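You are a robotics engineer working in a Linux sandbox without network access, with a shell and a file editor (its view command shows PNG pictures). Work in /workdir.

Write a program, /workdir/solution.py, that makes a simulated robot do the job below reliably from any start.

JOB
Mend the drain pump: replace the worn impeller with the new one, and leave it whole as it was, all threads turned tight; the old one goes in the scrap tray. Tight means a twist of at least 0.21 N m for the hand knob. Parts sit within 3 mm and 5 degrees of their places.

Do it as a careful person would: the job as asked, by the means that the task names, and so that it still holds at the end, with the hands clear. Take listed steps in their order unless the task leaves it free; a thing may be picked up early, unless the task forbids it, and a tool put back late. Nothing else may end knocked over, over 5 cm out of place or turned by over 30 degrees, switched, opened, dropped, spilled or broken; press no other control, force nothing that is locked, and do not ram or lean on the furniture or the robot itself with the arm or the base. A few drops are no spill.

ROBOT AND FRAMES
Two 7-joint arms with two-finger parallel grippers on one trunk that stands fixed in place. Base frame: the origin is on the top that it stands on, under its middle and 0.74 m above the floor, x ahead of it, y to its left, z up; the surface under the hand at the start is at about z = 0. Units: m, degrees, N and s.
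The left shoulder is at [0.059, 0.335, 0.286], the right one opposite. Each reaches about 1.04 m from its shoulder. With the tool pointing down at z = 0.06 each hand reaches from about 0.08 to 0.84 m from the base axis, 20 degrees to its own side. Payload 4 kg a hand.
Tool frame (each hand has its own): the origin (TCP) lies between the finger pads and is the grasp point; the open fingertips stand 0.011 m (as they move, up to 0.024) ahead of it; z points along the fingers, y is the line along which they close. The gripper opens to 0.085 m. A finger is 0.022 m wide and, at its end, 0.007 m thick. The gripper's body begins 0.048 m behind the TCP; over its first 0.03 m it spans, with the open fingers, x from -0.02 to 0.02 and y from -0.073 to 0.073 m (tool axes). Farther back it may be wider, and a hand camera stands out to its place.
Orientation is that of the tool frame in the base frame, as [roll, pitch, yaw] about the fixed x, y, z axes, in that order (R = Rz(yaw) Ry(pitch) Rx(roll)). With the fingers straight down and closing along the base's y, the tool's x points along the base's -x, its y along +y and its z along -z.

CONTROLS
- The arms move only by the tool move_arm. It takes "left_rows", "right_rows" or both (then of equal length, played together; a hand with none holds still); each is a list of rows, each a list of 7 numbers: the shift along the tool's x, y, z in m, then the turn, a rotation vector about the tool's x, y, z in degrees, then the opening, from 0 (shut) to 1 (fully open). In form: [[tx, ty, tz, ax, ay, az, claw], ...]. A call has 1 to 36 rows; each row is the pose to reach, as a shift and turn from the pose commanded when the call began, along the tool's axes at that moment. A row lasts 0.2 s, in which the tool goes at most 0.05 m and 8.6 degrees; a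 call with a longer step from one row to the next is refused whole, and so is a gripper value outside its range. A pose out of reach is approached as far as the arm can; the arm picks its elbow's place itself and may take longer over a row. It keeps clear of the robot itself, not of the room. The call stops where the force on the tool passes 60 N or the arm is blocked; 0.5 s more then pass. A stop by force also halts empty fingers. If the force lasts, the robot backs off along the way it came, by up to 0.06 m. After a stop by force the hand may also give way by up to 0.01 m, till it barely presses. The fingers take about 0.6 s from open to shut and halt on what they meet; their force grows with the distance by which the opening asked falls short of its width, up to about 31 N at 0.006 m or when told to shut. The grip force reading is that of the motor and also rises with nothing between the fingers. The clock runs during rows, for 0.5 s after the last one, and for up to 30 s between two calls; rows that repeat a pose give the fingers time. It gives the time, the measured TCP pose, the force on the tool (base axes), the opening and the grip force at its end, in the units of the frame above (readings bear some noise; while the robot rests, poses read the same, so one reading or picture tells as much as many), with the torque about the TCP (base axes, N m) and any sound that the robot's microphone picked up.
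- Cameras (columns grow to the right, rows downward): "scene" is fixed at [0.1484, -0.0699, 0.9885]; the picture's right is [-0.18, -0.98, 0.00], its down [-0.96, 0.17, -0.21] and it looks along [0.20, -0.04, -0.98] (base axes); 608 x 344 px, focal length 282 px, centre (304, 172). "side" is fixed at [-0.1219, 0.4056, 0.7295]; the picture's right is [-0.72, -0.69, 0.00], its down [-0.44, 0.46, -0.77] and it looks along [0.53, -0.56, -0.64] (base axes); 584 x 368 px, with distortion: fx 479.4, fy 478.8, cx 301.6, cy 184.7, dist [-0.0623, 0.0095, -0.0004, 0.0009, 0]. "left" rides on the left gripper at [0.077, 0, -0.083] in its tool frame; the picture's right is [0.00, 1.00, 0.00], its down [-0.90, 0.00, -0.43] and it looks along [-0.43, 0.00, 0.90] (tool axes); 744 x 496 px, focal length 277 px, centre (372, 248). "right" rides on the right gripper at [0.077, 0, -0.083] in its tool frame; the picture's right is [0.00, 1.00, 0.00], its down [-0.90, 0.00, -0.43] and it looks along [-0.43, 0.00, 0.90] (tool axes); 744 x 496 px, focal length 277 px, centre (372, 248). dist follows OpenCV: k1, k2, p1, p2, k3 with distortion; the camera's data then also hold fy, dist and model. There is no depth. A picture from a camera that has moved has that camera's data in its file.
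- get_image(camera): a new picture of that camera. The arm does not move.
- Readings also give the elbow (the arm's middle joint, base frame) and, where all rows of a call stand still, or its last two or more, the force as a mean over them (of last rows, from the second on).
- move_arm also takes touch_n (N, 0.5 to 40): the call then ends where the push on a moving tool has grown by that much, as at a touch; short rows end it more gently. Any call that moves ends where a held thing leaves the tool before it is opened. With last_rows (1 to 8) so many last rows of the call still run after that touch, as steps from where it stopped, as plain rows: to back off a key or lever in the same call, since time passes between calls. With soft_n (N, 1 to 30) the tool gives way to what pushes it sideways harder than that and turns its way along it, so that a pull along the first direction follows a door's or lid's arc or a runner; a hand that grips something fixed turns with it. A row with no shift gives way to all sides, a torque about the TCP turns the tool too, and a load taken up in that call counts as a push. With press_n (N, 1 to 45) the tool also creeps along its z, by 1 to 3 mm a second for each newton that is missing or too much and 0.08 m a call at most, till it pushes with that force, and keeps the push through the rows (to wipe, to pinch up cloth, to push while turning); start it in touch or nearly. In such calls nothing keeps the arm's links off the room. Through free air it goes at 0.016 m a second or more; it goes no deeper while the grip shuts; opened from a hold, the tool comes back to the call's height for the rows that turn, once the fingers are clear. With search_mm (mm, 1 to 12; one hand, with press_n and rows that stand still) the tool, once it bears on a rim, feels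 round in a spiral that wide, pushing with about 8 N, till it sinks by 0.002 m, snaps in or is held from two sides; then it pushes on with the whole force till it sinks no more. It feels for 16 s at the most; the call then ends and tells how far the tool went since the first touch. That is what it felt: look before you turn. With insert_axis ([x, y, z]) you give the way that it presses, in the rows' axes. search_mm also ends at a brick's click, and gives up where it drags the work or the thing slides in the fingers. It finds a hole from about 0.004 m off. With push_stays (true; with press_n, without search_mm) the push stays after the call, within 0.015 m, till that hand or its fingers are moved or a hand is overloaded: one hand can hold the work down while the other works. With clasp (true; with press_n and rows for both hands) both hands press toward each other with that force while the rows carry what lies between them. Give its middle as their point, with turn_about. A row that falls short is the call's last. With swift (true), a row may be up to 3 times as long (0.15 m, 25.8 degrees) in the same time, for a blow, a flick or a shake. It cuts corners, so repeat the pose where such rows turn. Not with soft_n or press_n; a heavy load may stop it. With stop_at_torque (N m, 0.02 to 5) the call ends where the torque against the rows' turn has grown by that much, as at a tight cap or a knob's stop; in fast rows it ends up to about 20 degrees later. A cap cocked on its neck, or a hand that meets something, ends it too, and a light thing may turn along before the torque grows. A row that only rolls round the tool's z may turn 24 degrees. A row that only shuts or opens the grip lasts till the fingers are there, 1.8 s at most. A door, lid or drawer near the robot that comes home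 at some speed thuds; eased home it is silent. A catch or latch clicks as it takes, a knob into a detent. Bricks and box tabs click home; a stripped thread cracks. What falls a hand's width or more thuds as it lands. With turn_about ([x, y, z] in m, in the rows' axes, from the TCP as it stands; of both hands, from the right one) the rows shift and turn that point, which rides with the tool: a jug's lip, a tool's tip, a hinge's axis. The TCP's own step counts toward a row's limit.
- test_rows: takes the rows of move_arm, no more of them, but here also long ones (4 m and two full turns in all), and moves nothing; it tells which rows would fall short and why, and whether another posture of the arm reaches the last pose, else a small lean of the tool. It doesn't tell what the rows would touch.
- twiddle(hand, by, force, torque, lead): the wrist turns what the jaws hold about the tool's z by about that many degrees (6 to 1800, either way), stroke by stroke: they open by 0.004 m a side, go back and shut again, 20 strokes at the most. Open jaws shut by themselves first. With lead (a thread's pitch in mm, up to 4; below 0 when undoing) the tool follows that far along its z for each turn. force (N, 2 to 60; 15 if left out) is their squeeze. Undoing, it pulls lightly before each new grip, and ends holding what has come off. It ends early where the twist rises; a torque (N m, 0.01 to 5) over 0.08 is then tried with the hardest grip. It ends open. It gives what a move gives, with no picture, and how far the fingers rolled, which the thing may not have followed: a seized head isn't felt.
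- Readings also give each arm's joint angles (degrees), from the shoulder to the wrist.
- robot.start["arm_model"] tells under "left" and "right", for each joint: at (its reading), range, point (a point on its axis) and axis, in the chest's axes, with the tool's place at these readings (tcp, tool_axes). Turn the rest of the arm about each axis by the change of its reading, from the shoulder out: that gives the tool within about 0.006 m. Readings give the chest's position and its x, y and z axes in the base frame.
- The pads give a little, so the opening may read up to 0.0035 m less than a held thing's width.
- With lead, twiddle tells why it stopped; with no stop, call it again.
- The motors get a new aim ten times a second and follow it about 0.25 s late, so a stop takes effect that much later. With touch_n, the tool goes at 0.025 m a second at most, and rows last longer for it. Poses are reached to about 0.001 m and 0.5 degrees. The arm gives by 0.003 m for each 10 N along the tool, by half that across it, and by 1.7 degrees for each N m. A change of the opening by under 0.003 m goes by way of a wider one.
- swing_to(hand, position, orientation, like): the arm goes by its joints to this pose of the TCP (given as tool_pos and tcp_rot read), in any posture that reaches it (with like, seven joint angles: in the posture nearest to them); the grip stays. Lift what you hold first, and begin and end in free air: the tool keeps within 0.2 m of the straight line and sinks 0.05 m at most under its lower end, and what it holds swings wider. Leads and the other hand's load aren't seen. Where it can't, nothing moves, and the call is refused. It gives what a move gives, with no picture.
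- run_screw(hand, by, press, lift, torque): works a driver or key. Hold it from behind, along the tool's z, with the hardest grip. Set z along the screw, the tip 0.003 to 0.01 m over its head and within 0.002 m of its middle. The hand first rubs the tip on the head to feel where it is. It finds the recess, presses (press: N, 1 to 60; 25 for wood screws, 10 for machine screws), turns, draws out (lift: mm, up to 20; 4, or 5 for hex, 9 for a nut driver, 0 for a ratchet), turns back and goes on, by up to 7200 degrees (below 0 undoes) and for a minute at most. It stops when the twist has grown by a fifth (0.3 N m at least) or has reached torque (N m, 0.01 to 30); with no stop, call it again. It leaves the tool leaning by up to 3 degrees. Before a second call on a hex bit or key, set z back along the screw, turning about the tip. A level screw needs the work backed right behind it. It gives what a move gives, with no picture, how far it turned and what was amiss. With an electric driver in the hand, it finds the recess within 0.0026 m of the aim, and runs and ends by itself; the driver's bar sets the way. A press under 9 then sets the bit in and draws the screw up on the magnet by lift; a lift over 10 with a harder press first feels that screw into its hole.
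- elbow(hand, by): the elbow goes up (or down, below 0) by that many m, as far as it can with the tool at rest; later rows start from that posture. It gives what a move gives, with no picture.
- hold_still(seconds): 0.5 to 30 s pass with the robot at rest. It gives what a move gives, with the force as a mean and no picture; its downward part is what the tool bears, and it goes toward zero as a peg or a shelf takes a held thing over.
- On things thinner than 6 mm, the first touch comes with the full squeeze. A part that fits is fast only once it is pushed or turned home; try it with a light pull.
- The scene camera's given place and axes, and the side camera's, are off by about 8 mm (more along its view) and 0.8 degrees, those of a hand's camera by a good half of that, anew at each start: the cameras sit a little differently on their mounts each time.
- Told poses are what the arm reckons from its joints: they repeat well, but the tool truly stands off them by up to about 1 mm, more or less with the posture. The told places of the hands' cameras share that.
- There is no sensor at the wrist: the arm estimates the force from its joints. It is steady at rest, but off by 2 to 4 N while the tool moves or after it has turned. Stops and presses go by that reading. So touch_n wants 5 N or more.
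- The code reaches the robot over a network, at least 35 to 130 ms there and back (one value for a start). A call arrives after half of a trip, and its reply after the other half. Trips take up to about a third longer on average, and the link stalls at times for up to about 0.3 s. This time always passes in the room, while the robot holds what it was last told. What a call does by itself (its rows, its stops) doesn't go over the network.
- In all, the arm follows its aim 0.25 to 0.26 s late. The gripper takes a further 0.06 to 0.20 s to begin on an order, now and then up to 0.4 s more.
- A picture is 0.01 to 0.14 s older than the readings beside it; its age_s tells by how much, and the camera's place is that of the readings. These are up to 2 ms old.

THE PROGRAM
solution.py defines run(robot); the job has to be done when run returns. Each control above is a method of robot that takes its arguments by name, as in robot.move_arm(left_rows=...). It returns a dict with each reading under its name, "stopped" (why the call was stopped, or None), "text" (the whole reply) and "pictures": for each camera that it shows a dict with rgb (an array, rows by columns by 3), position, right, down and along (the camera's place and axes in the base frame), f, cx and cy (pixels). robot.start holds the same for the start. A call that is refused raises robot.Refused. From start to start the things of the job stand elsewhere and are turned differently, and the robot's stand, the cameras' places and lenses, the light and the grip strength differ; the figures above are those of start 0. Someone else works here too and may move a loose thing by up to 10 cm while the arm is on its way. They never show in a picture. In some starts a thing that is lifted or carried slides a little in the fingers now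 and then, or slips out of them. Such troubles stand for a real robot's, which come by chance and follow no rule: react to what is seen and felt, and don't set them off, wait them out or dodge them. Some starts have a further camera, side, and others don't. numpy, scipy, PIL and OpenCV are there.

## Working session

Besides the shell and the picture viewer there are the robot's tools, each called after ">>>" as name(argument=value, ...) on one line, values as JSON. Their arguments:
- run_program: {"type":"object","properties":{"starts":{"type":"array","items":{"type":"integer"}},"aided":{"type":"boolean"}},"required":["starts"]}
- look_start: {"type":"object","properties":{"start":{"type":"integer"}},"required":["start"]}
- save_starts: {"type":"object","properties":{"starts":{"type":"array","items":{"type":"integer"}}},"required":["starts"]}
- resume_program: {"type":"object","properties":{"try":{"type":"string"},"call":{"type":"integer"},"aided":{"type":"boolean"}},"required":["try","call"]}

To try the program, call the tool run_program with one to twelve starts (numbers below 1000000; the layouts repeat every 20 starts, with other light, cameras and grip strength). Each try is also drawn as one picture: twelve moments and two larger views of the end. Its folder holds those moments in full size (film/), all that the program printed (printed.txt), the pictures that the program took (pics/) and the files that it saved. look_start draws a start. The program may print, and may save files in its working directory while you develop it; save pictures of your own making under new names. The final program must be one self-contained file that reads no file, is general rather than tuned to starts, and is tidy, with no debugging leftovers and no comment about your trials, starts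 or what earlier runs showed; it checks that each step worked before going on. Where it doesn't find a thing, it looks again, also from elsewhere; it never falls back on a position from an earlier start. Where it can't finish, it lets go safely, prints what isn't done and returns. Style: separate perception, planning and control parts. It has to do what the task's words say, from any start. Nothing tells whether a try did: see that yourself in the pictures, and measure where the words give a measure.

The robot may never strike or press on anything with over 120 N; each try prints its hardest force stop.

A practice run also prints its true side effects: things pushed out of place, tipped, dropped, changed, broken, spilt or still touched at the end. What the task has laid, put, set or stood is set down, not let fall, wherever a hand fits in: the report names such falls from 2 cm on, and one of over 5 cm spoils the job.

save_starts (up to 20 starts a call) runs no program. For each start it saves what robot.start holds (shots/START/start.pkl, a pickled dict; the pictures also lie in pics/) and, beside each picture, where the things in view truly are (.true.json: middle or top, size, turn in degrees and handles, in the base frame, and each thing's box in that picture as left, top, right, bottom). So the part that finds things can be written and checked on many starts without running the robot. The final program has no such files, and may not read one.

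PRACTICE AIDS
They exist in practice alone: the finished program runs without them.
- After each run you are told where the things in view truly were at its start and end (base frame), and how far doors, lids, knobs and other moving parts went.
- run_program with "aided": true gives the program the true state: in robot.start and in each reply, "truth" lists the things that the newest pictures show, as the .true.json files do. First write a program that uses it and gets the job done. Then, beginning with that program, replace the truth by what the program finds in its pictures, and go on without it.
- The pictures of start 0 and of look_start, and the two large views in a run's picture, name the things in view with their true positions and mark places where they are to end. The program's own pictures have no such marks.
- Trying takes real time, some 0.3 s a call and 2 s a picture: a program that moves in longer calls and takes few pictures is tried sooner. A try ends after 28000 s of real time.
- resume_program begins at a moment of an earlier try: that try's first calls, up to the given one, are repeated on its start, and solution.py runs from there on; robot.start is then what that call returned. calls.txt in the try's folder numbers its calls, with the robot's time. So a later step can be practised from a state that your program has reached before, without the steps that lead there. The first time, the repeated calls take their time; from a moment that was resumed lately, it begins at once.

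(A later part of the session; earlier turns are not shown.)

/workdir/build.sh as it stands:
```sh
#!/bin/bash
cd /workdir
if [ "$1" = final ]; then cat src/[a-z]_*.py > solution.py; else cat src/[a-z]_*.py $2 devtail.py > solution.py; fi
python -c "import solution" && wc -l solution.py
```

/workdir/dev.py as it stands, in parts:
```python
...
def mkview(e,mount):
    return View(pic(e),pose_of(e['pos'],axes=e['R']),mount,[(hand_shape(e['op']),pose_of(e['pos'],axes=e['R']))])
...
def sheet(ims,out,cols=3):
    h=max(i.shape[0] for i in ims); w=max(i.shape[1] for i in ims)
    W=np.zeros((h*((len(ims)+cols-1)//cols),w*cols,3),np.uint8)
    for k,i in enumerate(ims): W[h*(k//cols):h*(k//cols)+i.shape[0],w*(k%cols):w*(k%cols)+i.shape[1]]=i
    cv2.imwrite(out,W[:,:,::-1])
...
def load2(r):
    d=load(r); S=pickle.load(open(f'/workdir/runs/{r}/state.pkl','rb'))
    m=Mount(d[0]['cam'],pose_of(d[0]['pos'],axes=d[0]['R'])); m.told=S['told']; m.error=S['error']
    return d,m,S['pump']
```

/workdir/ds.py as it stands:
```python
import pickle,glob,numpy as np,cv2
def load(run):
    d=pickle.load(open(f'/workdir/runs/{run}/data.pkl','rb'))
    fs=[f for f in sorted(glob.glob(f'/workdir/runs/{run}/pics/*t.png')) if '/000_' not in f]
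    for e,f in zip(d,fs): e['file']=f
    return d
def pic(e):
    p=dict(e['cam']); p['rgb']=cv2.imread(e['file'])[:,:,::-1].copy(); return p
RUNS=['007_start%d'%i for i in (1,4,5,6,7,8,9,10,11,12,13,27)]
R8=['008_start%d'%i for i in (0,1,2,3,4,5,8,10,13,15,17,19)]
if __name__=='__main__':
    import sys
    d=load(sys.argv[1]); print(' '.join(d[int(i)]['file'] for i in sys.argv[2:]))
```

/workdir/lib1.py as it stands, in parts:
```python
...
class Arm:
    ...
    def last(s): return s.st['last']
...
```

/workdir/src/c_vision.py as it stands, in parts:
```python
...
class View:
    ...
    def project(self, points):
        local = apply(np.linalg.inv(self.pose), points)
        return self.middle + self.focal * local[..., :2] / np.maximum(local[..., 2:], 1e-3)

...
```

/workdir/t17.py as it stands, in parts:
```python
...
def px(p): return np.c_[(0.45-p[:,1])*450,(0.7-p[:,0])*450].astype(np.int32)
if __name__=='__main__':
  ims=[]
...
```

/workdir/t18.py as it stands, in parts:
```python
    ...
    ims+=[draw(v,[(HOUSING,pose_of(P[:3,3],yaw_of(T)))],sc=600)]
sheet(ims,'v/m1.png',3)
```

>>> run_program(starts=[0,1,3,4,7,9,11,12,13,16,18,19], aided=true)

```text
start 0: the program ran to its end; ended at 760 s after 477 calls; force stops 0; side effects: bomba worn was dropped, not set down; bomba clamp was dropped, not set down; picture: runs/013_start0/film.png
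truly, at the start (base frame, m): new impeller middle [0.231, 0.039, 0.014], turned -157.0 degrees; pump housing middle [0.311, 0.0, 0.094], turned -90.0 degrees; clamp plate middle [0.325, 0.0, 0.108], turned -90.0 degrees; hand knob middle [0.325, 0.046, 0.116], turned -90.0 degrees; hand knob middle [0.325, -0.046, 0.116], turned -90.0 degrees; bomba scrap top [0.383, -0.173, 0.004], turned 22.0 degrees; leaflet middle [0.588, -0.029, 0.133], turned -89.0 degrees; scrap tray middle [0.383, -0.173, 0.012], turned 22.0 degrees
truly, at the end (base frame, m): new impeller middle [0.33, 0.018, 0.075], turned 173.0 degrees; pump housing middle [0.476, 0.085, 0.042], turned -178.0 degrees; clamp plate middle [0.202, 0.204, 0.008], turned 75.0 degrees; hand knob middle [0.458, 0.027, 0.014], turned -22.0 degrees; hand knob middle [0.234, -0.045, 0.013], turned -65.0 degrees; worn impeller middle [0.343, 0.148, 0.013], turned -166.0 degrees; bomba scrap top [0.383, -0.173, 0.004], turned 22.0 degrees; scrap tray middle [0.383, -0.173, 0.012], turned 22.0 degrees; leaflet middle [0.588, -0.03, 0.133], turned -89.0 degrees
 759.7 The pump is mended.

start 1: the program ran to its end; ended at 630 s after 370 calls; force stops 0; side effects: bomba knob0 on the floor; bomba worn was dropped, not set down; picture: runs/013_start1/film.png
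truly, at the start (base frame, m): new impeller middle [0.157, -0.036, 0.014], turned 21.0 degrees; pump housing middle [0.311, 0.1, 0.094], turned -90.0 degrees; clamp plate middle [0.325, 0.1, 0.108], turned -90.0 degrees; hand knob middle [0.325, 0.146, 0.116], turned -90.0 degrees; hand knob middle [0.325, 0.054, 0.116], turned -90.0 degrees; bomba scrap top [0.395, -0.19, 0.004], turned -90.0 degrees; leaflet middle [0.516, 0.133, 0.133], turned -77.0 degrees; scrap tray middle [0.395, -0.19, 0.012], turned -90.0 degrees
truly, at the end (base frame, m): new impeller middle [0.162, -0.027, 0.013], turned -90.0 degrees; pump housing middle [0.227, 0.268, 0.024], turned 70.0 degrees; clamp plate middle [0.352, 0.002, 0.008], turned -135.0 degrees; hand knob middle [-0.754, -0.137, -0.725], turned -54.0 degrees; hand knob middle [0.165, 0.142, 0.015], turned 128.0 degrees; worn impeller middle [0.228, -0.019, 0.013], turned 114.0 degrees; bomba scrap top [0.395, -0.19, 0.004], turned -90.0 degrees; scrap tray middle [0.395, -0.19, 0.012], turned -90.0 degrees; leaflet middle [0.516, 0.133, 0.133], turned -77.0 degrees
 629.6 The pump is mended.

start 3: the program ran to its end; ended at 656 s after 392 calls; force stops 0; side effects: bomba worn was dropped, not set down; picture: runs/013_start3/film.png
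truly, at the start (base frame, m): new impeller middle [0.229, -0.178, 0.014], turned 99.0 degrees; pump housing middle [0.311, 0.0, 0.094], turned -90.0 degrees; clamp plate middle [0.325, 0.0, 0.108], turned -90.0 degrees; hand knob middle [0.325, 0.046, 0.116], turned -90.0 degrees; hand knob middle [0.325, -0.046, 0.116], turned -90.0 degrees; worn impeller middle [0.325, 0.0, 0.078], turned -90.0 degrees; bomba scrap top [0.395, -0.29, 0.004], turned -90.0 degrees; leaflet middle [0.54, 0.045, 0.133], turned -82.0 degrees; scrap tray middle [0.395, -0.29, 0.012], turned -90.0 degrees
truly, at the end (base frame, m): new impeller middle [0.226, -0.097, 0.013], turned -24.0 degrees; pump housing middle [0.35, 0.102, 0.023], turned 178.0 degrees; clamp plate middle [0.404, 0.091, 0.008], turned 96.0 degrees; hand knob middle [0.249, -0.04, 0.015], turned -81.0 degrees; hand knob middle [0.255, 0.157, 0.013], turned -46.0 degrees; worn impeller middle [0.35, -0.172, 0.013], turned -136.0 degrees; bomba scrap top [0.395, -0.29, 0.004], turned -90.0 degrees; scrap tray middle [0.395, -0.29, 0.012], turned -90.0 degrees; leaflet middle [0.542, 0.045, 0.133], turned -82.0 degrees
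 656.4 The pump is mended.

start 4: the program ran to its end; ended at 574 s after 313 calls; force stops 0; side effects: bomba worn was dropped, not set down; picture: runs/013_start4/film.png
truly, at the start (base frame, m): new impeller middle [0.42, 0.09, 0.014], turned 167.0 degrees; pump housing middle [0.311, 0.05, 0.094], turned -90.0 degrees; clamp plate middle [0.325, 0.05, 0.108], turned -90.0 degrees; hand knob middle [0.325, 0.096, 0.116], turned -90.0 degrees; hand knob middle [0.325, 0.004, 0.116], turned -90.0 degrees; bomba scrap top [0.389, -0.093, 0.004], turned 151.0 degrees; scrap tray middle [0.389, -0.093, 0.012], turned 151.0 degrees; leaflet middle [0.602, 0.091, 0.133], turned -92.0 degrees
truly, at the end (base frame, m): new impeller middle [0.468, 0.052, 0.013], turned 26.0 degrees; pump housing middle [0.365, 0.177, 0.024], turned 23.0 degrees; clamp plate middle [0.121, 0.066, 0.014], turned -95.0 degrees; hand knob middle [0.092, 0.012, 0.014], turned 74.0 degrees; hand knob middle [0.061, -0.179, 0.014], turned 77.0 degrees; worn impeller middle [0.29, 0.087, 0.072], turned -92.0 degrees; bomba scrap top [0.389, -0.093, 0.004], turned 151.0 degrees; scrap tray middle [0.389, -0.093, 0.012], turned 151.0 degrees; leaflet middle [0.602, 0.091, 0.133], turned -92.0 degrees
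 574.1 The pump is mended.

start 7: the program ran to its end; ended at 481 s after 279 calls; force stops 0; side effects: bomba clamp was dropped, not set down; picture: runs/013_start7/film.png
truly, at the start (base frame, m): new impeller middle [0.214, 0.09, 0.014], turned 125.0 degrees; pump housing middle [0.311, 0.1, 0.094], turned -90.0 degrees; clamp plate middle [0.325, 0.1, 0.108], turned -90.0 degrees; hand knob middle [0.325, 0.146, 0.116], turned -90.0 degrees; hand knob middle [0.325, 0.054, 0.116], turned -90.0 degrees; bomba scrap top [0.395, -0.19, 0.004], turned -90.0 degrees; scrap tray middle [0.395, -0.19, 0.012], turned -90.0 degrees; leaflet middle [0.599, 0.102, 0.133], turned -94.0 degrees
truly, at the end (base frame, m): new impeller middle [0.16, 0.055, 0.014], turned 163.0 degrees; pump housing middle [0.311, 0.1, 0.094], turned -89.0 degrees; clamp plate middle [0.213, 0.163, 0.008], turned 58.0 degrees; hand knob middle [0.086, 0.166, 0.013], turned 139.0 degrees; hand knob middle [-0.003, 0.267, 0.015], turned 89.0 degrees; bomba scrap top [0.395, -0.19, 0.004], turned -90.0 degrees; leaflet middle [0.599, 0.102, 0.133], turned -94.0 degrees; scrap tray middle [0.395, -0.19, 0.012], turned -90.0 degrees
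 469.6 clamp plate the arm fell short of its aim
 473.0 Setback: the arm fell short of its aim
 475.7 Setback: the arm fell short of its aim
 478.3 Setback: the arm fell short of its aim
 481.0 Setback: the arm fell short of its aim
 481.0 Not done: clamp plate; pump housing; worn impeller; new impeller; views

start 9: the program ran to its end; ended at 625 s after 356 calls; force stops 0; side effects: bomba worn was dropped, not set down; picture: runs/013_start9/film.png
truly, at the start (base frame, m): new impeller middle [0.346, 0.003, 0.014], turned 48.0 degrees; pump housing middle [0.311, 0.15, 0.094], turned -90.0 degrees; clamp plate middle [0.325, 0.15, 0.108], turned -90.0 degrees; hand knob middle [0.325, 0.196, 0.116], turned -90.0 degrees; hand knob middle [0.325, 0.104, 0.116], turned -90.0 degrees; bomba scrap top [0.198, -0.065, 0.004], turned -162.0 degrees; leaflet middle [0.541, 0.135, 0.133], turned -86.0 degrees; scrap tray middle [0.198, -0.065, 0.012], turned -162.0 degrees
truly, at the end (base frame, m): new impeller middle [0.378, -0.003, 0.014], turned 36.0 degrees; pump housing middle [0.305, -0.009, 0.027], turned -85.0 degrees; clamp plate middle [0.287, 0.019, 0.008], turned 112.0 degrees; hand knob middle [0.246, 0.016, 0.015], turned 12.0 degrees; hand knob middle [0.241, 0.248, 0.013], turned -118.0 degrees; worn impeller middle [0.216, 0.141, 0.014], turned -105.0 degrees; bomba scrap top [0.197, -0.066, 0.004], turned -161.0 degrees; scrap tray middle [0.197, -0.066, 0.012], turned -161.0 degrees; leaflet middle [0.541, 0.135, 0.133], turned -86.0 degrees
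 612.4 worn impeller the arm fell short of its aim
 616.1 Setback: the arm fell short of its aim
 619.0 Setback: the arm fell short of its aim
 621.9 Setback: the arm fell short of its aim
 624.9 Setback: the arm fell short of its aim
 624.9 Not done: worn impeller; new impeller; views

start 11: the program ran to its end; ended at 659 s after 410 calls; force stops 0; side effects: bomba worn was dropped, not set down; picture: runs/013_start11/film.png
truly, at the start (base frame, m): new impeller middle [0.135, -0.05, 0.014], turned 177.0 degrees; pump housing middle [0.311, 0.1, 0.094], turned -90.0 degrees; clamp plate middle [0.325, 0.1, 0.108], turned -90.0 degrees; hand knob middle [0.325, 0.146, 0.116], turned -90.0 degrees; hand knob middle [0.325, 0.054, 0.116], turned -90.0 degrees; worn impeller middle [0.325, 0.1, 0.078], turned -90.0 degrees; bomba scrap top [0.395, -0.19, 0.004], turned -90.0 degrees; scrap tray middle [0.395, -0.19, 0.012], turned -90.0 degrees; leaflet middle [0.575, 0.176, 0.133], turned -81.0 degrees
truly, at the end (base frame, m): new impeller middle [0.271, 0.011, 0.014], turned -174.0 degrees; pump housing middle [0.233, -0.166, 0.02], turned 115.0 degrees; clamp plate middle [0.246, 0.139, 0.008], turned -80.0 degrees; hand knob middle [0.145, 0.248, 0.013], turned 126.0 degrees; hand knob middle [0.053, 0.012, 0.015], turned 77.0 degrees; worn impeller middle [0.102, -0.035, 0.013], turned 18.0 degrees; bomba scrap top [0.395, -0.19, 0.004], turned -90.0 degrees; scrap tray middle [0.395, -0.19, 0.012], turned -90.0 degrees
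 191.8 hand knob the hand can't get at the hand knob
 442.0 clamp plate the arm fell short of its aim
 454.2 clamp plate the arm fell short of its aim
 605.1 new impeller the new impeller has moved
 615.8 new impeller the new impeller has moved
 626.5 new impeller the new impeller has moved
 659.3 The pump is mended.

start 12: the program ran to its end; ended at 527 s after 288 calls; force stops 0; side effects: none; picture: runs/013_start12/film.png
truly, at the start (base frame, m): new impeller middle [0.268, -0.022, 0.014], turned 98.0 degrees; pump housing middle [0.311, 0.1, 0.094], turned -90.0 degrees; clamp plate middle [0.325, 0.1, 0.108], turned -90.0 degrees; hand knob middle [0.325, 0.146, 0.116], turned -90.0 degrees; hand knob middle [0.325, 0.054, 0.116], turned -90.0 degrees; worn impeller middle [0.325, 0.1, 0.078], turned -90.0 degrees; bomba scrap top [0.395, -0.19, 0.004], turned -90.0 degrees; leaflet middle [0.521, 0.111, 0.133], turned -89.0 degrees; scrap tray middle [0.395, -0.19, 0.012], turned -90.0 degrees
truly, at the end (base frame, m): new impeller middle [0.268, -0.022, 0.014], turned 98.0 degrees; pump housing middle [0.311, 0.1, 0.094], turned -89.0 degrees; clamp plate middle [0.279, 0.345, 0.008], turned -105.0 degrees; hand knob middle [0.013, 0.126, 0.014], turned -76.0 degrees; hand knob middle [0.252, 0.128, 0.014], turned -143.0 degrees; worn impeller middle [0.325, 0.1, 0.078], turned -90.0 degrees; bomba scrap top [0.395, -0.19, 0.004], turned -90.0 degrees; leaflet middle [0.521, 0.111, 0.133], turned -89.0 degrees
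 517.9 Setback: the arm fell short of its aim
 520.8 Setback: the arm fell short of its aim
 523.8 Setback: the arm fell short of its aim
 526.7 Setback: the arm fell short of its aim
 526.7 Not done: clamp plate; pump housing; worn impeller; new impeller; views

start 13: the program ran to its end; ended at 235 s after 129 calls; force stops 0; side effects: none; picture: runs/013_start13/film.png
truly, at the start (base frame, m): new impeller middle [0.271, -0.124, 0.014], turned 113.0 degrees; pump housing middle [0.311, 0.05, 0.094], turned -90.0 degrees; clamp plate middle [0.325, 0.05, 0.108], turned -90.0 degrees; hand knob middle [0.325, 0.096, 0.116], turned -90.0 degrees; hand knob middle [0.325, 0.004, 0.116], turned -90.0 degrees; worn impeller middle [0.325, 0.05, 0.078], turned -90.0 degrees; bomba scrap top [0.375, -0.162, 0.004], turned 3.0 degrees; scrap tray middle [0.375, -0.162, 0.012], turned 3.0 degrees; leaflet middle [0.573, 0.104, 0.133], turned -87.0 degrees
truly, at the end (base frame, m): new impeller middle [0.271, -0.124, 0.014], turned 113.0 degrees; pump housing middle [0.311, 0.05, 0.094], turned -90.0 degrees; clamp plate middle [0.325, 0.05, 0.108], turned -90.0 degrees; hand knob middle [0.072, -0.311, 0.014], turned 59.0 degrees; hand knob middle [0.325, 0.004, 0.116], turned -90.0 degrees; worn impeller middle [0.325, 0.05, 0.078], turned -90.0 degrees; bomba scrap top [0.375, -0.162, 0.004], turned 3.0 degrees; scrap tray middle [0.375, -0.162, 0.012], turned 3.0 degrees
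 226.8 Setback: row 1 steps farther than a row can; nothing moved
 229.9 Setback: the arm fell short of its aim
 232.5 Setback: the arm fell short of its aim
 235.1 Setback: the arm fell short of its aim
 235.1 Not done: hand knob; clamp plate; pump housing; worn impeller; new impeller; views

start 16: the program ran to its end; ended at 633 s after 402 calls; force stops 0; side effects: bomba worn was dropped, not set down; bomba clamp was dropped, not set down; picture: runs/013_start16/film.png
truly, at the start (base frame, m): new impeller middle [0.222, -0.045, 0.014], turned 161.0 degrees; pump housing middle [0.311, 0.1, 0.094], turned -90.0 degrees; clamp plate middle [0.325, 0.1, 0.108], turned -90.0 degrees; hand knob middle [0.325, 0.146, 0.116], turned -90.0 degrees; hand knob middle [0.325, 0.054, 0.116], turned -90.0 degrees; bomba scrap top [0.395, -0.19, 0.004], turned -90.0 degrees; scrap tray middle [0.395, -0.19, 0.012], turned -90.0 degrees; leaflet middle [0.585, 0.153, 0.133], turned -100.0 degrees
truly, at the end (base frame, m): new impeller middle [0.221, 0.02, 0.013], turned -20.0 degrees; pump housing middle [0.138, 0.276, 0.024], turned -24.0 degrees; clamp plate middle [0.377, 0.004, 0.011], turned 167.0 degrees; hand knob middle [0.156, 0.169, 0.014], turned 151.0 degrees; hand knob middle [0.26, 0.123, 0.014], turned 169.0 degrees; worn impeller middle [0.271, 0.014, 0.013], turned 134.0 degrees; bomba scrap top [0.395, -0.19, 0.004], turned -90.0 degrees; scrap tray middle [0.395, -0.19, 0.012], turned -90.0 degrees
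 633.4 The pump is mended.

start 18: the program ran to its end; ended at 674 s after 396 calls; force stops 0; side effects: bomba worn was dropped, not set down; picture: runs/013_start18/film.png
truly, at the start (base frame, m): new impeller middle [0.185, -0.076, 0.014], turned 83.0 degrees; pump housing middle [0.311, 0.15, 0.094], turned -90.0 degrees; clamp plate middle [0.325, 0.15, 0.108], turned -90.0 degrees; hand knob middle [0.325, 0.196, 0.116], turned -90.0 degrees; hand knob middle [0.325, 0.104, 0.116], turned -90.0 degrees; bomba scrap top [0.395, -0.14, 0.004], turned -90.0 degrees; leaflet middle [0.621, 0.08, 0.133], turned -90.0 degrees; scrap tray middle [0.395, -0.14, 0.012], turned -90.0 degrees
truly, at the end (base frame, m): new impeller middle [0.297, -0.018, 0.013], turned -38.0 degrees; pump housing middle [0.298, -0.085, 0.024], turned 168.0 degrees; clamp plate middle [0.256, 0.138, 0.008], turned -84.0 degrees; hand knob middle [0.337, 0.256, 0.015], turned -30.0 degrees; hand knob middle [0.24, -0.423, 0.015], turned -176.0 degrees; worn impeller middle [0.354, 0.044, 0.013], turned -160.0 degrees; bomba scrap top [0.395, -0.14, 0.004], turned -90.0 degrees; scrap tray middle [0.395, -0.14, 0.012], turned -90.0 degrees; leaflet middle [0.621, 0.08, 0.133], turned -90.0 degrees
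 674.0 The pump is mended.

start 19: the program ran to its end; ended at 768 s after 438 calls; force stops 0; side effects: bomba worn was dropped, not set down; picture: runs/013_start19/film.png
truly, at the start (base frame, m): new impeller middle [0.367, -0.116, 0.014], turned -120.0 degrees; pump housing middle [0.261, 0.2, 0.094], turned -90.0 degrees; clamp plate middle [0.275, 0.2, 0.108], turned -90.0 degrees; hand knob middle [0.275, 0.246, 0.116], turned -90.0 degrees; hand knob middle [0.275, 0.154, 0.116], turned -90.0 degrees; bomba scrap top [0.342, 0.04, 0.004], turned 138.0 degrees; scrap tray middle [0.342, 0.04, 0.012], turned 138.0 degrees; leaflet middle [0.555, 0.198, 0.133], turned -94.0 degrees
truly, at the end (base frame, m): new impeller middle [0.478, -0.154, 0.013], turned 134.0 degrees; pump housing middle [0.374, 0.052, 0.066], turned -141.0 degrees; clamp plate middle [0.374, 0.03, 0.024], turned -133.0 degrees; hand knob middle [0.18, 0.172, 0.015], turned 1.0 degrees; hand knob middle [0.393, 0.115, 0.015], turned -164.0 degrees; worn impeller middle [0.423, 0.082, 0.014], turned 110.0 degrees; bomba scrap top [0.342, 0.04, 0.004], turned 137.0 degrees; scrap tray middle [0.342, 0.04, 0.012], turned 137.0 degrees
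 694.1 worn impeller the worn impeller doesn't stay put
 768.1 The pump is mended.
```

```bash
cd /workdir; ./build.sh final; for n in "hand knob" "clamp plate" "pump housing" "impeller"; do echo "$n"; for r in runs/013_*; do grep "$n" $r/drops.txt | sed 's/^[a-z ]*//; s/  */ /g; s/0\././g; s/\.0,/,/g' | python -c "
import sys,re
o=[]
for l in sys.stdin:
    v=[float(x) for x in re.findall(r'-?\d*\.?\d+(?:e-?\d+)?',l)]
    if len(v)<11: o.append('lost'); continue
    o.append('%d:h%.0f d%.0f t%.0f%s'%(v[0],v[3]*100,100*((v[1]-v[4])**2+(v[2]-v[5])**2)**.5,v[8],' z%.0f'%(v[9]*1000) if v[9]>.002 else ''))
print('$r'[9:],' | '.join(o))"; done; done
```

```text
1249 solution.py
hand knob
start0 lost | 1:h20 d19 t61 | lost | lost
start1 0:h20 d103 t90 | lost | 1:h20 d13 t90
start11 0:h20 d0 t0 z110 | 1:h20 d0 t0 z110 | lost | 0:h20 d24 t90
start12 0:h20 d22 t61 | lost | 1:h20 d10 t60
start13 lost | 1:h20 d45 t61
start16 0:h20 d14 t60 | lost | 1:h20 d8 t61
start18 0:h20 d17 t90 | lost | 1:h20 d49 t90
start19 lost | 1:h20 d3 t90 | lost
start3 0:h20 d9 t90 | lost | lost
start4 lost | lost
start7 lost | lost | 1:h20 d38 t90
start9 lost | 1:h20 d8 t90 | lost
clamp plate
start0 lost | lost | lost | lost
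start1 lost
start11 lost | lost | lost | lost
start12 lost | lost | lost | lost
start13 
start16 lost | lost | lost
start18 lost
start19 0:h20 d6 t12 z4
start3 lost | lost | lost
start4 0:h20 d10 t164
start7 lost | lost | lost
start9 lost | lost
pump housing
start0 lost | 1:h20 d9 t90
start1 lost | 1:h20 d17 t90
start11 lost | 1:h20 d22 t121
start12 
start13 
start16 0:h20 d12 t90
start18 0:h20 d10 t90
start19 0:h20 d7 t4 z27
start3 lost | 1:h25 d12 t121
start4 0:h20 d9 t90
start7 
start9 0:h20 d6 t90
impeller
start0 lost | lost | 2:h20 d2 t121 | lost | 1:h20 d4 t108 z42
start1 0:h20 d2 t121 | lost | 1:h20 d1 t121
start11 0:h20 d17 t121 | lost | lost | lost | lost
start12 
start13 
start16 0:h20 d5 t121 | 0:h20 d6 t121
start18 lost | lost | 2:h20 d6 t121 | lost | 1:h20 d9 t121
start19 lost | lost | lost | lost | 0:h20 d22 t121
start3 0:h20 d2 t121 | 0:h20 d8 t121
start4 0:h20 d6 t0 z58 | 0:h20 d15 t121
start7 
start9 0:h20 d0 t0 z64 | lost | lost
```

```bash
cd /workdir && python - <<'E'
import glob,re,collections
R=collections.defaultdict(list)
for f in sorted(glob.glob('runs/013_*/drops.txt')):
    for l in open(f):
        name=re.match('[a-z ]*',l).group().strip()
        v=[float(x) for x in re.findall(r'-?\d+\.?\d*(?:e-?\d+)?',l)]
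        R[name].append('lost' if len(v)<11 else '%sd%.0f/t%.0f%s'%('*'*(v[0]==3),100*((v[1]-v[4])**2+(v[2]-v[5])**2)**.5,v[8],'/z%.0f'%(v[9]*1000) if v[9]>.002 else ''))
for k,v in R.items(): print(k,' '.join(v))
from ds import *
import os
H={'hand knob':.0325,'clamp plate':.026,'pump housing':.07,'worn impeller':.04,'new impeller':.04}
for r in sorted(os.listdir('runs')):
    if r[:3] in('011','012'):
        o=[]
        E=[e for e in load(r) if e['tag'].endswith('lower/check_load')]
        for e in E[::2]:
            t=min([t for t in e['truth'] if t['name'] in H],key=lambda t:np.linalg.norm(np.r_[t['centre'][:2],t['foot_top_z'][0]+H[t['name']]]-e['pos']))
            o.append('%s%+.0f'%(t['name'].split()[1][0],1000*(t['foot_top_z'][0]+H[t['name']]-e['pos'][2])))
        print(r,' '.join(o))
E
```

```text
hand knob d4/t0 d19/t61 d0/t0 d1/t180 d103/t90 d0/t0 d13/t90 d0/t0/z110 d0/t0/z110 d13/t180 d24/t90 d22/t61 d0/t0 d10/t60 d0/t0 d45/t61 d14/t60 d0/t0 d8/t61 d17/t90 d2/t0 d49/t90 d0/t0 d3/t90 d7/t90 d9/t90 d1/t0 d12/t180 d11/t61 d14/t61 d14/t180 d3/t0 d38/t90 d0/t0 d8/t90 d15/t180
clamp plate d13/t0 d5/t0 d0/t0 *d5/t0 d7/t180 d6/t0 d11/t0 d0/t0 *d0/t0 d14/t0 d6/t0 d0/t0 *d7/t0 d5/t0 d6/t0 d6/t3 d10/t180 d6/t12/z4 d16/t0 d5/t1 d13/t180 d10/t164 d8/t0 d0/t0 d0/t0 d9/t2 d6/t34
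pump housing d7/t0 d9/t90 d8/t0 d17/t90 d8/t0 d22/t121 d12/t90 d10/t90 d7/t4/z27 d6/t0 d12/t121 d9/t90 d6/t90
worn impeller d4/t0 d0/t0 d2/t121 d2/t121 d17/t121 d5/t121 d2/t0 d6/t0 d6/t121 d5/t0 d1/t0 d11/t0 *d13/t0 d2/t121 d6/t0/z58 d0/t0/z64 d2/t0 d0/t0
new impeller d6/t0 d4/t108/z42 d0/t0 d1/t121 d5/t0 d0/t0 d0/t0 *d0/t0 d6/t121 d5/t0 d9/t121 d22/t121 d8/t121 d15/t121
011_start1 k-1 k+0 p-0 h-0 i+0 i+0 h+0 p-0 k+1 k+0
011_start3 k-1 k-1 p+1 i-1 i-1 h-1 p+1 k+0 k+0
011_start5 k-3 k+0 p+0 h-1 i+0 i-1 h-1 p+0 k+0 k+0
011_start8 k-1 k-1 p-0 h+1 i-1 i-0 h+0 p-1 k+1 k-0
012_start0 k-1 k+0 p+1 h-0 i+0 i+0 h-0 p-0 k+0 k-0
012_start10 k-1 k+0 p-0 h+0 i-0 i+1 h+0 p+1 k-0 k+1
012_start14 k-1 k-1 p-0 h+1 i-0 i+0 h-1 p-2 k-0 k+0
012_start15 k-2 k-0 p+1 h-1 i-0 i-1 h-0 p-1 k-1 k-0
012_start16 k-0 k-1 p+0 h+0 i-0 i-1 h-1 p+0 k-1 k+0
012_start17 k+1 k-1 p+0 h-1 i+0 i-1 h-1 p-1 k+0 k-0
012_start19 k-0 k-1 p+1 h+0 i+0 i+0 h+1 p-1 k-2 k+0
012_start2 k+0 k-0 p-5 h+1 i-1 i-1 h+0 h-2 h-1 p-1 k-4 k+0
012_start4 k-1 k-0 p+0 h-0 i+0 i-0 h-0 p+1 k+0 k+0
012_start6 k-0 k-1 p+0 h+0 i-1 i-1 h-2 p-0 k-0 k+0
012_start7 k+0 k-1 p+1 h+1 i-0 i-0 h-0 p+0 k-0 k-0
012_start9 k-0 k-1 p+0 h+0 i+0 i+0 h-0 p+0 k+0 k-0
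```

```bash
cd /workdir && cat > moved.py <<'E'
from ds import *
import sys
for r in sys.argv[1:]:
    d=load(r); last={}
    for i,e in enumerate(d):
        for t in e['truth'] or []:
            n=t['name']; c=np.array(t['centre'])
            if n=='bomba scrap': continue
            if n=='hand knob':
                K=last.setdefault('K',[])
                if t['foot_top_z'][0]<.002 and not any(np.linalg.norm(c-k)<.006 for k in K):
                    K.append(c)
                    if len(K)>2: print(r,n,K[:2],'->',c,i,e['t'],e['tag'][-45:],e['pos'].round(3))
                continue
            if n in last and np.linalg.norm(last[n][0]-c)>0.0025 and t['foot_top_z'][0]<.002 and abs(last[n][0][2]-c[2])<.002: print(r,n,last[n],'->',c,i,e['t'],e['tag'][-45:],e['pos'].round(3))
            last[n]=c,i,e['t']
E
python moved.py $(ls runs | grep -E "^0(07|08|10|11|12)_")
```

```text
Traceback (most recent call last):
  File "/workdir/moved.py", line 16, in <module>
    last[n]=c,i,e['t']
                ~^^^^^
KeyError: 't'
```

```bash
cd /workdir && sed -i "s/e\['t'\]/e.get('t')/g" moved.py; python moved.py $(ls runs | grep -E "^0(08|10|11|12)_") | cut -c1-250
```

```text
Traceback (most recent call last):
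  File "/workdir/moved.py", line 7, in <module>
    n=t['name']; c=np.array(t['centre'])
                            ~^^^^^^^^^^
KeyError: 'centre'
```

```bash
cd /workdir && sed -i "s/c=np.array(t\['centre'\])/c=np.array(t.get('centre'))/" moved.py; python moved.py $(ls runs | grep -E "^0(08|10|11|12)_") | cut -c1-250
```

```text
011_start1 pump housing (array([ 0.547, -0.18 ,  0.036]), 33, 474.1) -> [ 0.623 -0.203  0.036] 34 480.1 take_upright/take/hover/look_at [ 0.56  -0.18   0.114]
011_start1 leaflet (array([0.516, 0.133, 0.133]), 36, 489.7) -> [0.517 0.139 0.133] 37 499.0 fit/wrapped/lower/check_load [0.325 0.099 0.185]
011_start5 leaflet (array([0.472, 0.176, 0.133]), 14, 344.7) -> [0.488 0.167 0.133] 15 358.8 put_aside/wrapped/lower/check_load [ 0.47  -0.161  0.063]
012_start10 pump housing (array([ 0.39 , -0.26 ,  0.036]), 32, 460.6) -> [ 0.442 -0.283  0.036] 33 466.5 take_upright/take/hover/look_at [ 0.4   -0.27   0.115]
```

```bash
cd /workdir && cat > top.py <<'E'
from dev import *
import os
def cases():
    out=[]
    for r in sorted(os.listdir('runs')):
        if not r.startswith('013'): continue
        d,m,pump=load2(r)
        for i,e in enumerate(d):
            if e['tag'].endswith('trial/view_from'):
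                T=[t for t in e['truth'] if t.get('tilt',0)>40 and np.linalg.norm(t['centre'][:2]-e['pos'][:2])<.004]
                if T: out.append((r,i,e,m,pump,T[0]))
    return out
if __name__=='__main__':
    C=cases(); ims=[]; print(len(C))
    C.sort(key=lambda c:(c[5]['name'],c[5]['tilt']))
    for r,i,e,m,pump,t in C[::2]:
        v=mkview(e,m); u=v.project(np.array([t['centre']]))[0].astype(int); h=26 if 'knob' in t['name'] else 34 if 'imp' in t['name'] else 70
        im=cv2.resize(v.rgb.astype(np.uint8)[u[1]-h:u[1]+h,u[0]-h:u[0]+h],(170,170),interpolation=cv2.INTER_CUBIC)
        cv2.putText(im,'%s/%d t%d'%(r[9:],i,t['tilt']),(2,12),0,.45,(0,255,0)); ims.append(im)
    sheet(ims,'v/m1.png',10)
E
python top.py
```

```text
127
```

View /workdir/v/m1.png

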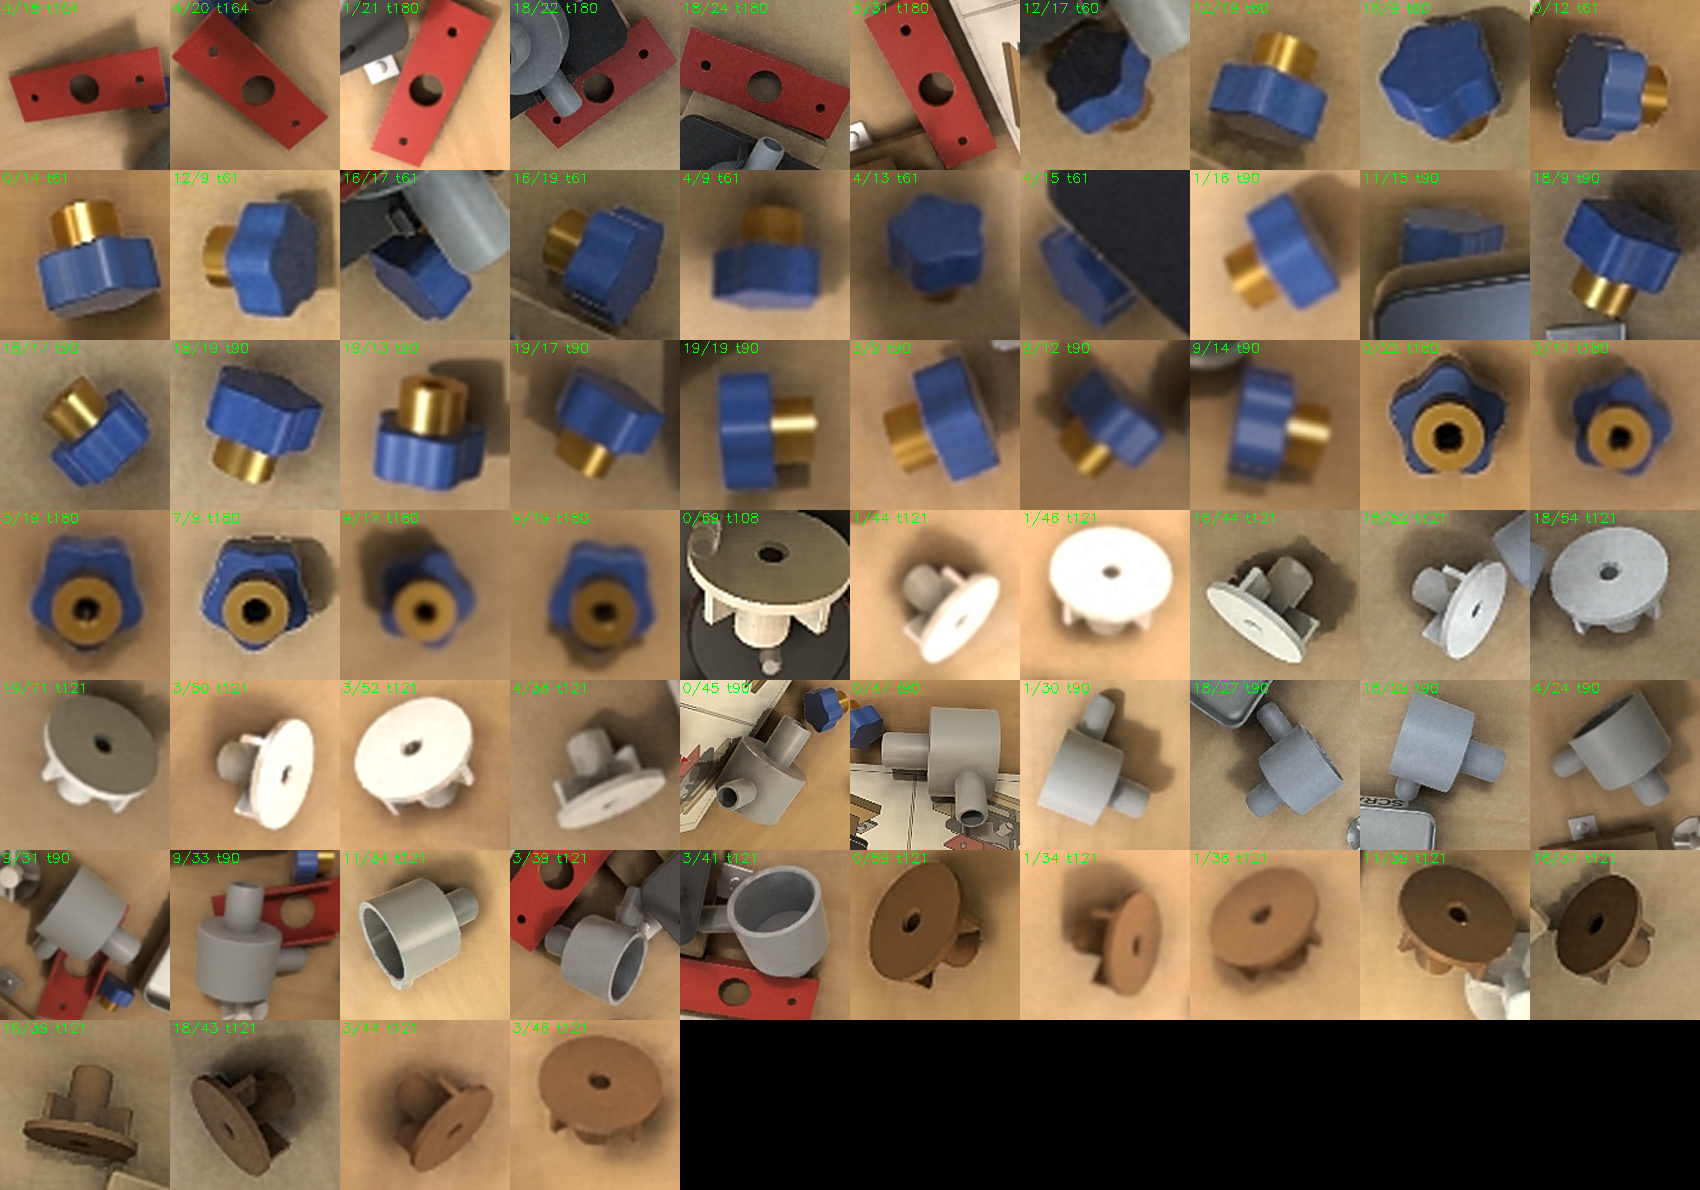

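```bash
cd /workdir && for s in 7 9 12 13 11; do echo S$s; grep -m1 -B7 -A3 "fell short\|farther" runs/013_start$s/log.txt | cut -c1-250; done; grep -B9 -m1 "new impeller has moved" runs/013_start11/log.txt | cut -c1-200;  grep -B14 -m1 "stay put" runs/013_start19/log.txt | cut -c1-200
```

```text
S7
 458.9       grip 1 [185.6 -21.5  25.7] [179.9, 0.0, 8.4] F [0.0, 0.6, 2.1] op 0.044 q7 -63.0
 461.7       feel 11 [185.2 -20.8  66.1] [180.0, 0.0, 8.4] F [0.1, -0.6, -2.1] op 0.044 q7 -62.4
 463.8       travel 4 [185.5 -21.1 200. ] [179.9, 0.1, 8.4] F [-0.6, -0.4, -2.9] op 0.044 q7 -60.5
 466.6       travel 14 [219.  168.4 199.4] [-179.7, 33.0, 55.5] F [-0.2, -0.3, -3.7] op 0.044 q7 -18.0
 468.0       travel 4 [227.2 181.9 124.3] [-179.8, 32.7, 55.9] F [-0.5, 0.2, -3.4] op 0.044 q7 -16.2
 468.8       travel 5 [227.5 187.7 123. ] [-179.8, 34.5, 57.7] F [-0.2, 0.2, -3.3] op 0.044 q7 -14.8
 469.6       travel 5 [227.5 188.  123.3] [-179.7, 34.4, 58.3] F [-0.5, 0.3, -3.1] op 0.044 q7 -14.3
 469.6 clamp plate the arm fell short of its aim
 470.7       grip 1 [227.5 188.  123.3] [-179.7, 34.4, 58.3] F [-0.3, 0.2, -2.4] op 0.0532 q7 -14.3
 471.5       travel 4 [224.3 183.1 146.8] [-179.7, 33.6, 58.2] F [-0.9, -0.6, -1.6] op 0.0528 q7 -14.8
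 472.2       travel 5 [224.3 183.3 147. ] [-179.7, 33.7, 58.3] F [-0.8, -0.2, -2.1] op 0.0532 q7 -14.8
S9
 602.8       grip 1 [199.4  79.   39.9] [-180.0, -0.2, 78.6] F [0.0, 1.1, 0.9] op 0.0149 q7 4.9
 605.0       feel 8 [199.2  78.9  68.3] [-179.9, -0.2, 78.6] F [0.2, -0.2, -3.2] op 0.0149 q7 5.0
 607.4       travel 4 [199.1  78.3 200.4] [-179.9, -0.1, 78.6] F [-1.2, -0.4, -3.3] op 0.0149 q7 5.6
 609.2       travel 6 [221.4 153.4 199.5] [180.0, 33.3, 73.6] F [-0.1, -2.3, -1.0] op 0.0149 q7 1.9
 610.7       travel 4 [225.8 166.8 131. ] [180.0, 33.3, 73.6] F [0.0, 1.2, -0.9] op 0.0149 q7 1.8
 611.6       travel 4 [226.6 169.5 131.6] [-179.7, 35.7, 72.9] F [0.7, -0.7, -1.3] op 0.0149 q7 1.3
 612.4       travel 4 [226.5 169.5 131.4] [-179.8, 35.7, 73.0] F [0.6, -0.8, -1.3] op 0.0149 q7 1.3
 612.4 worn impeller the arm fell short of its aim
 613.5       grip 1 [226.5 169.5 131.4] [-179.8, 35.7, 73.0] F [0.5, -1.2, -1.3] op 0.024 q7 1.3 heard: thud
 614.3       travel 4 [225.9 166.9 146.2] [-179.8, 35.2, 72.9] F [0.2, -0.6, -0.9] op 0.024 q7 3.0
 615.2       travel 4 [226.1 166.7 146.8] [-179.8, 35.2, 72.9] F [1.1, -1.4, -1.1] op 0.024 q7 1.5
S12
 509.8       travel 4 [259.7 279.3 200. ] [179.9, -44.9, 71.8] F [-1.7, -1.5, -0.3] op 0.0608 q7 -13.7
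 512.0       travel 6 [258.8 279.1 199.8] [-179.9, -0.1, 58.2] F [-1.0, 0.3, -0.5] op 0.0849 q7 -15.2
 513.3       travel 3 [259.3 279.  199.6] [-179.9, -0.1, 58.2] F [-1.6, 1.0, -0.3] op 0.0849 q7 -15.1
 514.9       travel 2 [275.8 337.1 199.8] [179.9, -0.2, 57.3] F [-1.2, 0.2, -0.7] op 0.0849 q7 -14.7
 516.2       travel 3 [276.1 336.9 199.6] [179.9, -0.2, 57.3] F [-0.3, -0.4, -1.4] op 0.0849 q7 -14.7
 517.0       travel 3 [276.5 337.3 198.9] [180.0, -0.2, 57.3] F [-1.3, -0.1, -1.5] op 0.0849 q7 -14.7
 517.9       travel 3 [276.7 338.4 198.8] [180.0, -0.4, 56.8] F [-1.2, -0.6, -1.0] op 0.0849 q7 -15.2
 517.9 Setback: the arm fell short of its aim
 519.1       travel 3 [276.6 338.4 199.2] [180.0, -0.4, 56.8] F [-1.2, -0.5, -1.4] op 0.0849 q7 -15.2
 520.0       travel 3 [276.2 339.1 199. ] [180.0, -0.5, 56.8] F [-1.3, 0.5, -0.5] op 0.0849 q7 -15.2
 520.8       travel 3 [277.4 339.2 198.7] [-179.9, -0.6, 56.8] F [-1.5, 0.7, -0.7] op 0.0849 q7 -15.2
S13
 218.3       travel 4 [275.7  86.2 199.7] [-179.8, 0.0, 117.9] F [3.2, -3.9, 1.7] op 0.0851 q7 34.6
 219.4       travel 3 [275.8  86.1 199.8] [-179.8, 0.0, 118.0] F [3.7, -3.7, 1.0] op 0.0851 q7 34.7
 224.1       travel 21 [ 119.1 -218.3  199.6] [-179.8, -0.1, -5.2] F [7.2, -4.0, 1.6] op 0.0851 q7 -45.7
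 225.3       travel 3 [ 119.  -218.3  199.6] [-179.8, -0.1, -5.1] F [7.7, -4.0, 2.7] op 0.0851 q7 -45.7
 226.0       travel 7 [ 119.  -218.3  199.6] [-179.8, -0.1, -5.0] F [7.6, -3.9, 2.4] op 0.0851 q7 -45.7
 226.8       travel 7 [ 119.  -218.4  199.6] [-179.8, -0.1, -5.1] F [7.8, -4.0, 2.3] op 0.0851 q7 -45.7
 226.8 == hand knob
 226.8 Setback: row 1 steps farther than a row can; nothing moved
 228.4       travel 3 [ 119.1 -218.4  199.6] [-179.8, -0.1, -5.1] F [8.0, -3.7, 2.3] op 0.0387 q7 -45.7
 229.1       travel 7 [ 117.1 -222.2  199.6] [-179.8, -0.1, -6.4] F [7.5, -5.1, 2.0] op 0.0387 q7 -46.2
 229.9       travel 7 [ 117.1 -222.1  199.6] [-179.8, -0.1, -6.3] F [7.8, -5.1, 1.9] op 0.0387 q7 -46.2
S11
 435.1    note clamp plate (245.4 139.5 0.0 y9.2 t0) err(-0.6 0.5 0.0 y-1) tilt 0 pic 22 0.0s
 435.1    sight clamp plate True (245.4 139.5 0.0 y9.2 t0)  err(-0.6 0.5 0.0 y-1) tilt 0 a0.75 pic 22 0.6s
 435.1    choose (245.4 139.5 26.0 y-80.8 t0) pic 22 0.0s
 437.5       travel 5 [246.5 139.3 200.2] [180.0, -0.1, 99.2] F [1.4, -0.4, -0.2] op 0.058 q7 18.7
 439.2       travel 6 [248.4 139.5  76.3] [179.1, 0.0, 98.7] F [2.8, -3.4, 12.0] op 0.0592 q7 13.7
 440.4       travel 3 [249.5 139.3  75.7] [179.1, -0.1, 99.3] F [6.2, -4.9, 18.2] op 0.06 q7 14.3
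 442.0       travel 3 [248.4 139.6  75.6] [179.5, 0.4, 98.7] F [9.9, -7.7, 25.5] op 0.0607 q7 13.9
 442.0 clamp plate the arm fell short of its aim
 443.8       travel 6 [242.2 140.2 190.7] [-178.1, 0.1, 99.5] F [-0.1, -0.7, -1.0] op 0.058 q7 19.4
 444.9       travel 3 [246.1 140.  200.3] [-179.9, -0.2, 99.0] F [0.6, -0.2, -0.5] op 0.058 q7 18.3
 446.3       travel 4 [245.4 139.  199.8] [-179.8, -0.1, 86.9] F [0.3, -0.5, 0.6] op 0.0852 q7 7.8
 598.9    sight new impeller True (270.3 11.8 0.0 y95.8 t0)  err(-0.7 0.8 0.0 y-0) tilt 0 a0.63 pic 44 0.6s
 598.9    choose (270.3 11.8 40.0 y-144.2 t0) pic 44 0.0s
 601.2       travel 5 [270.3  11.9  85. ] [-179.9, -0.1, 35.8] F [-0.1, -0.2, -0.9] op 0.03 q7 -11.6
 601.2    note new impeller (270.4 11.4 0.0 y95.6 t0) err(-0.6 0.4 0.0 y-0) tilt 0 pic 45 0.0s
 601.2    sight new impeller True (270.4 11.4 0.0 y95.6 t0)  err(-0.6 0.4 0.0 y-0) tilt 0 a0.70 pic 45 0.6s
 601.2    choose (270.4 11.4 40.0 y-144.4 t0) pic 45 0.0s
 603.2       travel 3 [271.3  11.7  70.6] [-179.9, -0.1, 35.7] F [-0.7, -0.9, -2.3] op 0.03 q7 -11.0
 605.1       feel 7 [271.3  11.4  40.5] [-179.9, -0.1, 35.7] F [0.1, -0.3, 1.3] op 0.03 q7 -10.0
 605.1    still_there new impeller False err(-0.6 0.4 0.0 y-0) tilt 0 a0.00 pic 46 0.1s
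 605.1 new impeller the new impeller has moved
 672.4    choose (423.1 82.1 40.0 y32.3 t0) pic 60 0.0s
 675.2       travel 5 [423.9  82.9 330. ] [179.6, -0.3, -147.4] F [0.9, -1.6, 1.3] op 0.0299 q7 146.4
 677.6       travel 9 [422.5  82.6  85.2] [179.9, 0.0, -147.5] F [3.4, -1.0, 1.2] op 0.0299 q7 136.2
 677.6    sight worn impeller False (423.1 82.1 0.0 y32.3 t0)  err(0.1 0.1 0.0 y12) tilt 0  pic 61 2.2s
 681.5       travel 5 [423.6  82.9 200.4] [179.9, -0.1, -147.7] F [1.1, -0.3, 1.8] op 0.0853 q7 140.9
 681.5    sight worn impeller False (423.1 82.1 0.0 y32.3 t0)  err(0.1 0.1 0.0 y12) tilt 0  pic 62 2.2s
 685.5       travel 4 [423.5  82.8 330.4] [179.9, -0.1, -147.7] F [1.8, -0.5, 2.0] op 0.0853 q7 146.2
 687.2       travel 6 [ 300.5 -119.5  330.1] [179.9, 0.1, 179.9] F [0.7, -1.0, 0.1] op 0.0853 q7 135.2
 688.5       travel 3 [ 300.6 -119.1  330.3] [-179.9, -0.1, -179.9] F [1.1, -1.1, 0.1] op 0.0853 q7 135.1
 688.5    sight worn impeller False (423.1 82.1 0.0 y32.3 t0)    pic 63 2.1s
 692.9       travel 7 [300.4 120.9 330. ] [-179.8, -0.1, 180.0] F [0.2, -1.4, 1.9] op 0.0853 q7 100.5
 694.1       travel 3 [300.5 120.5 330.3] [-179.9, -0.1, 180.0] F [0.3, -1.7, 1.2] op 0.0853 q7 100.6
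 694.1    note worn impeller (423.9 81.5 0.0 y110.1 t0) err(0.9 -0.5 0.0 y0) tilt 0 pic 64 0.0s
 694.1    sight worn impeller True (423.9 81.5 0.0 y110.1 t0)  err(0.9 -0.5 0.0 y0) tilt 0 a0.47 pic 64 0.7s
 694.1 worn impeller the worn impeller doesn't stay put
```

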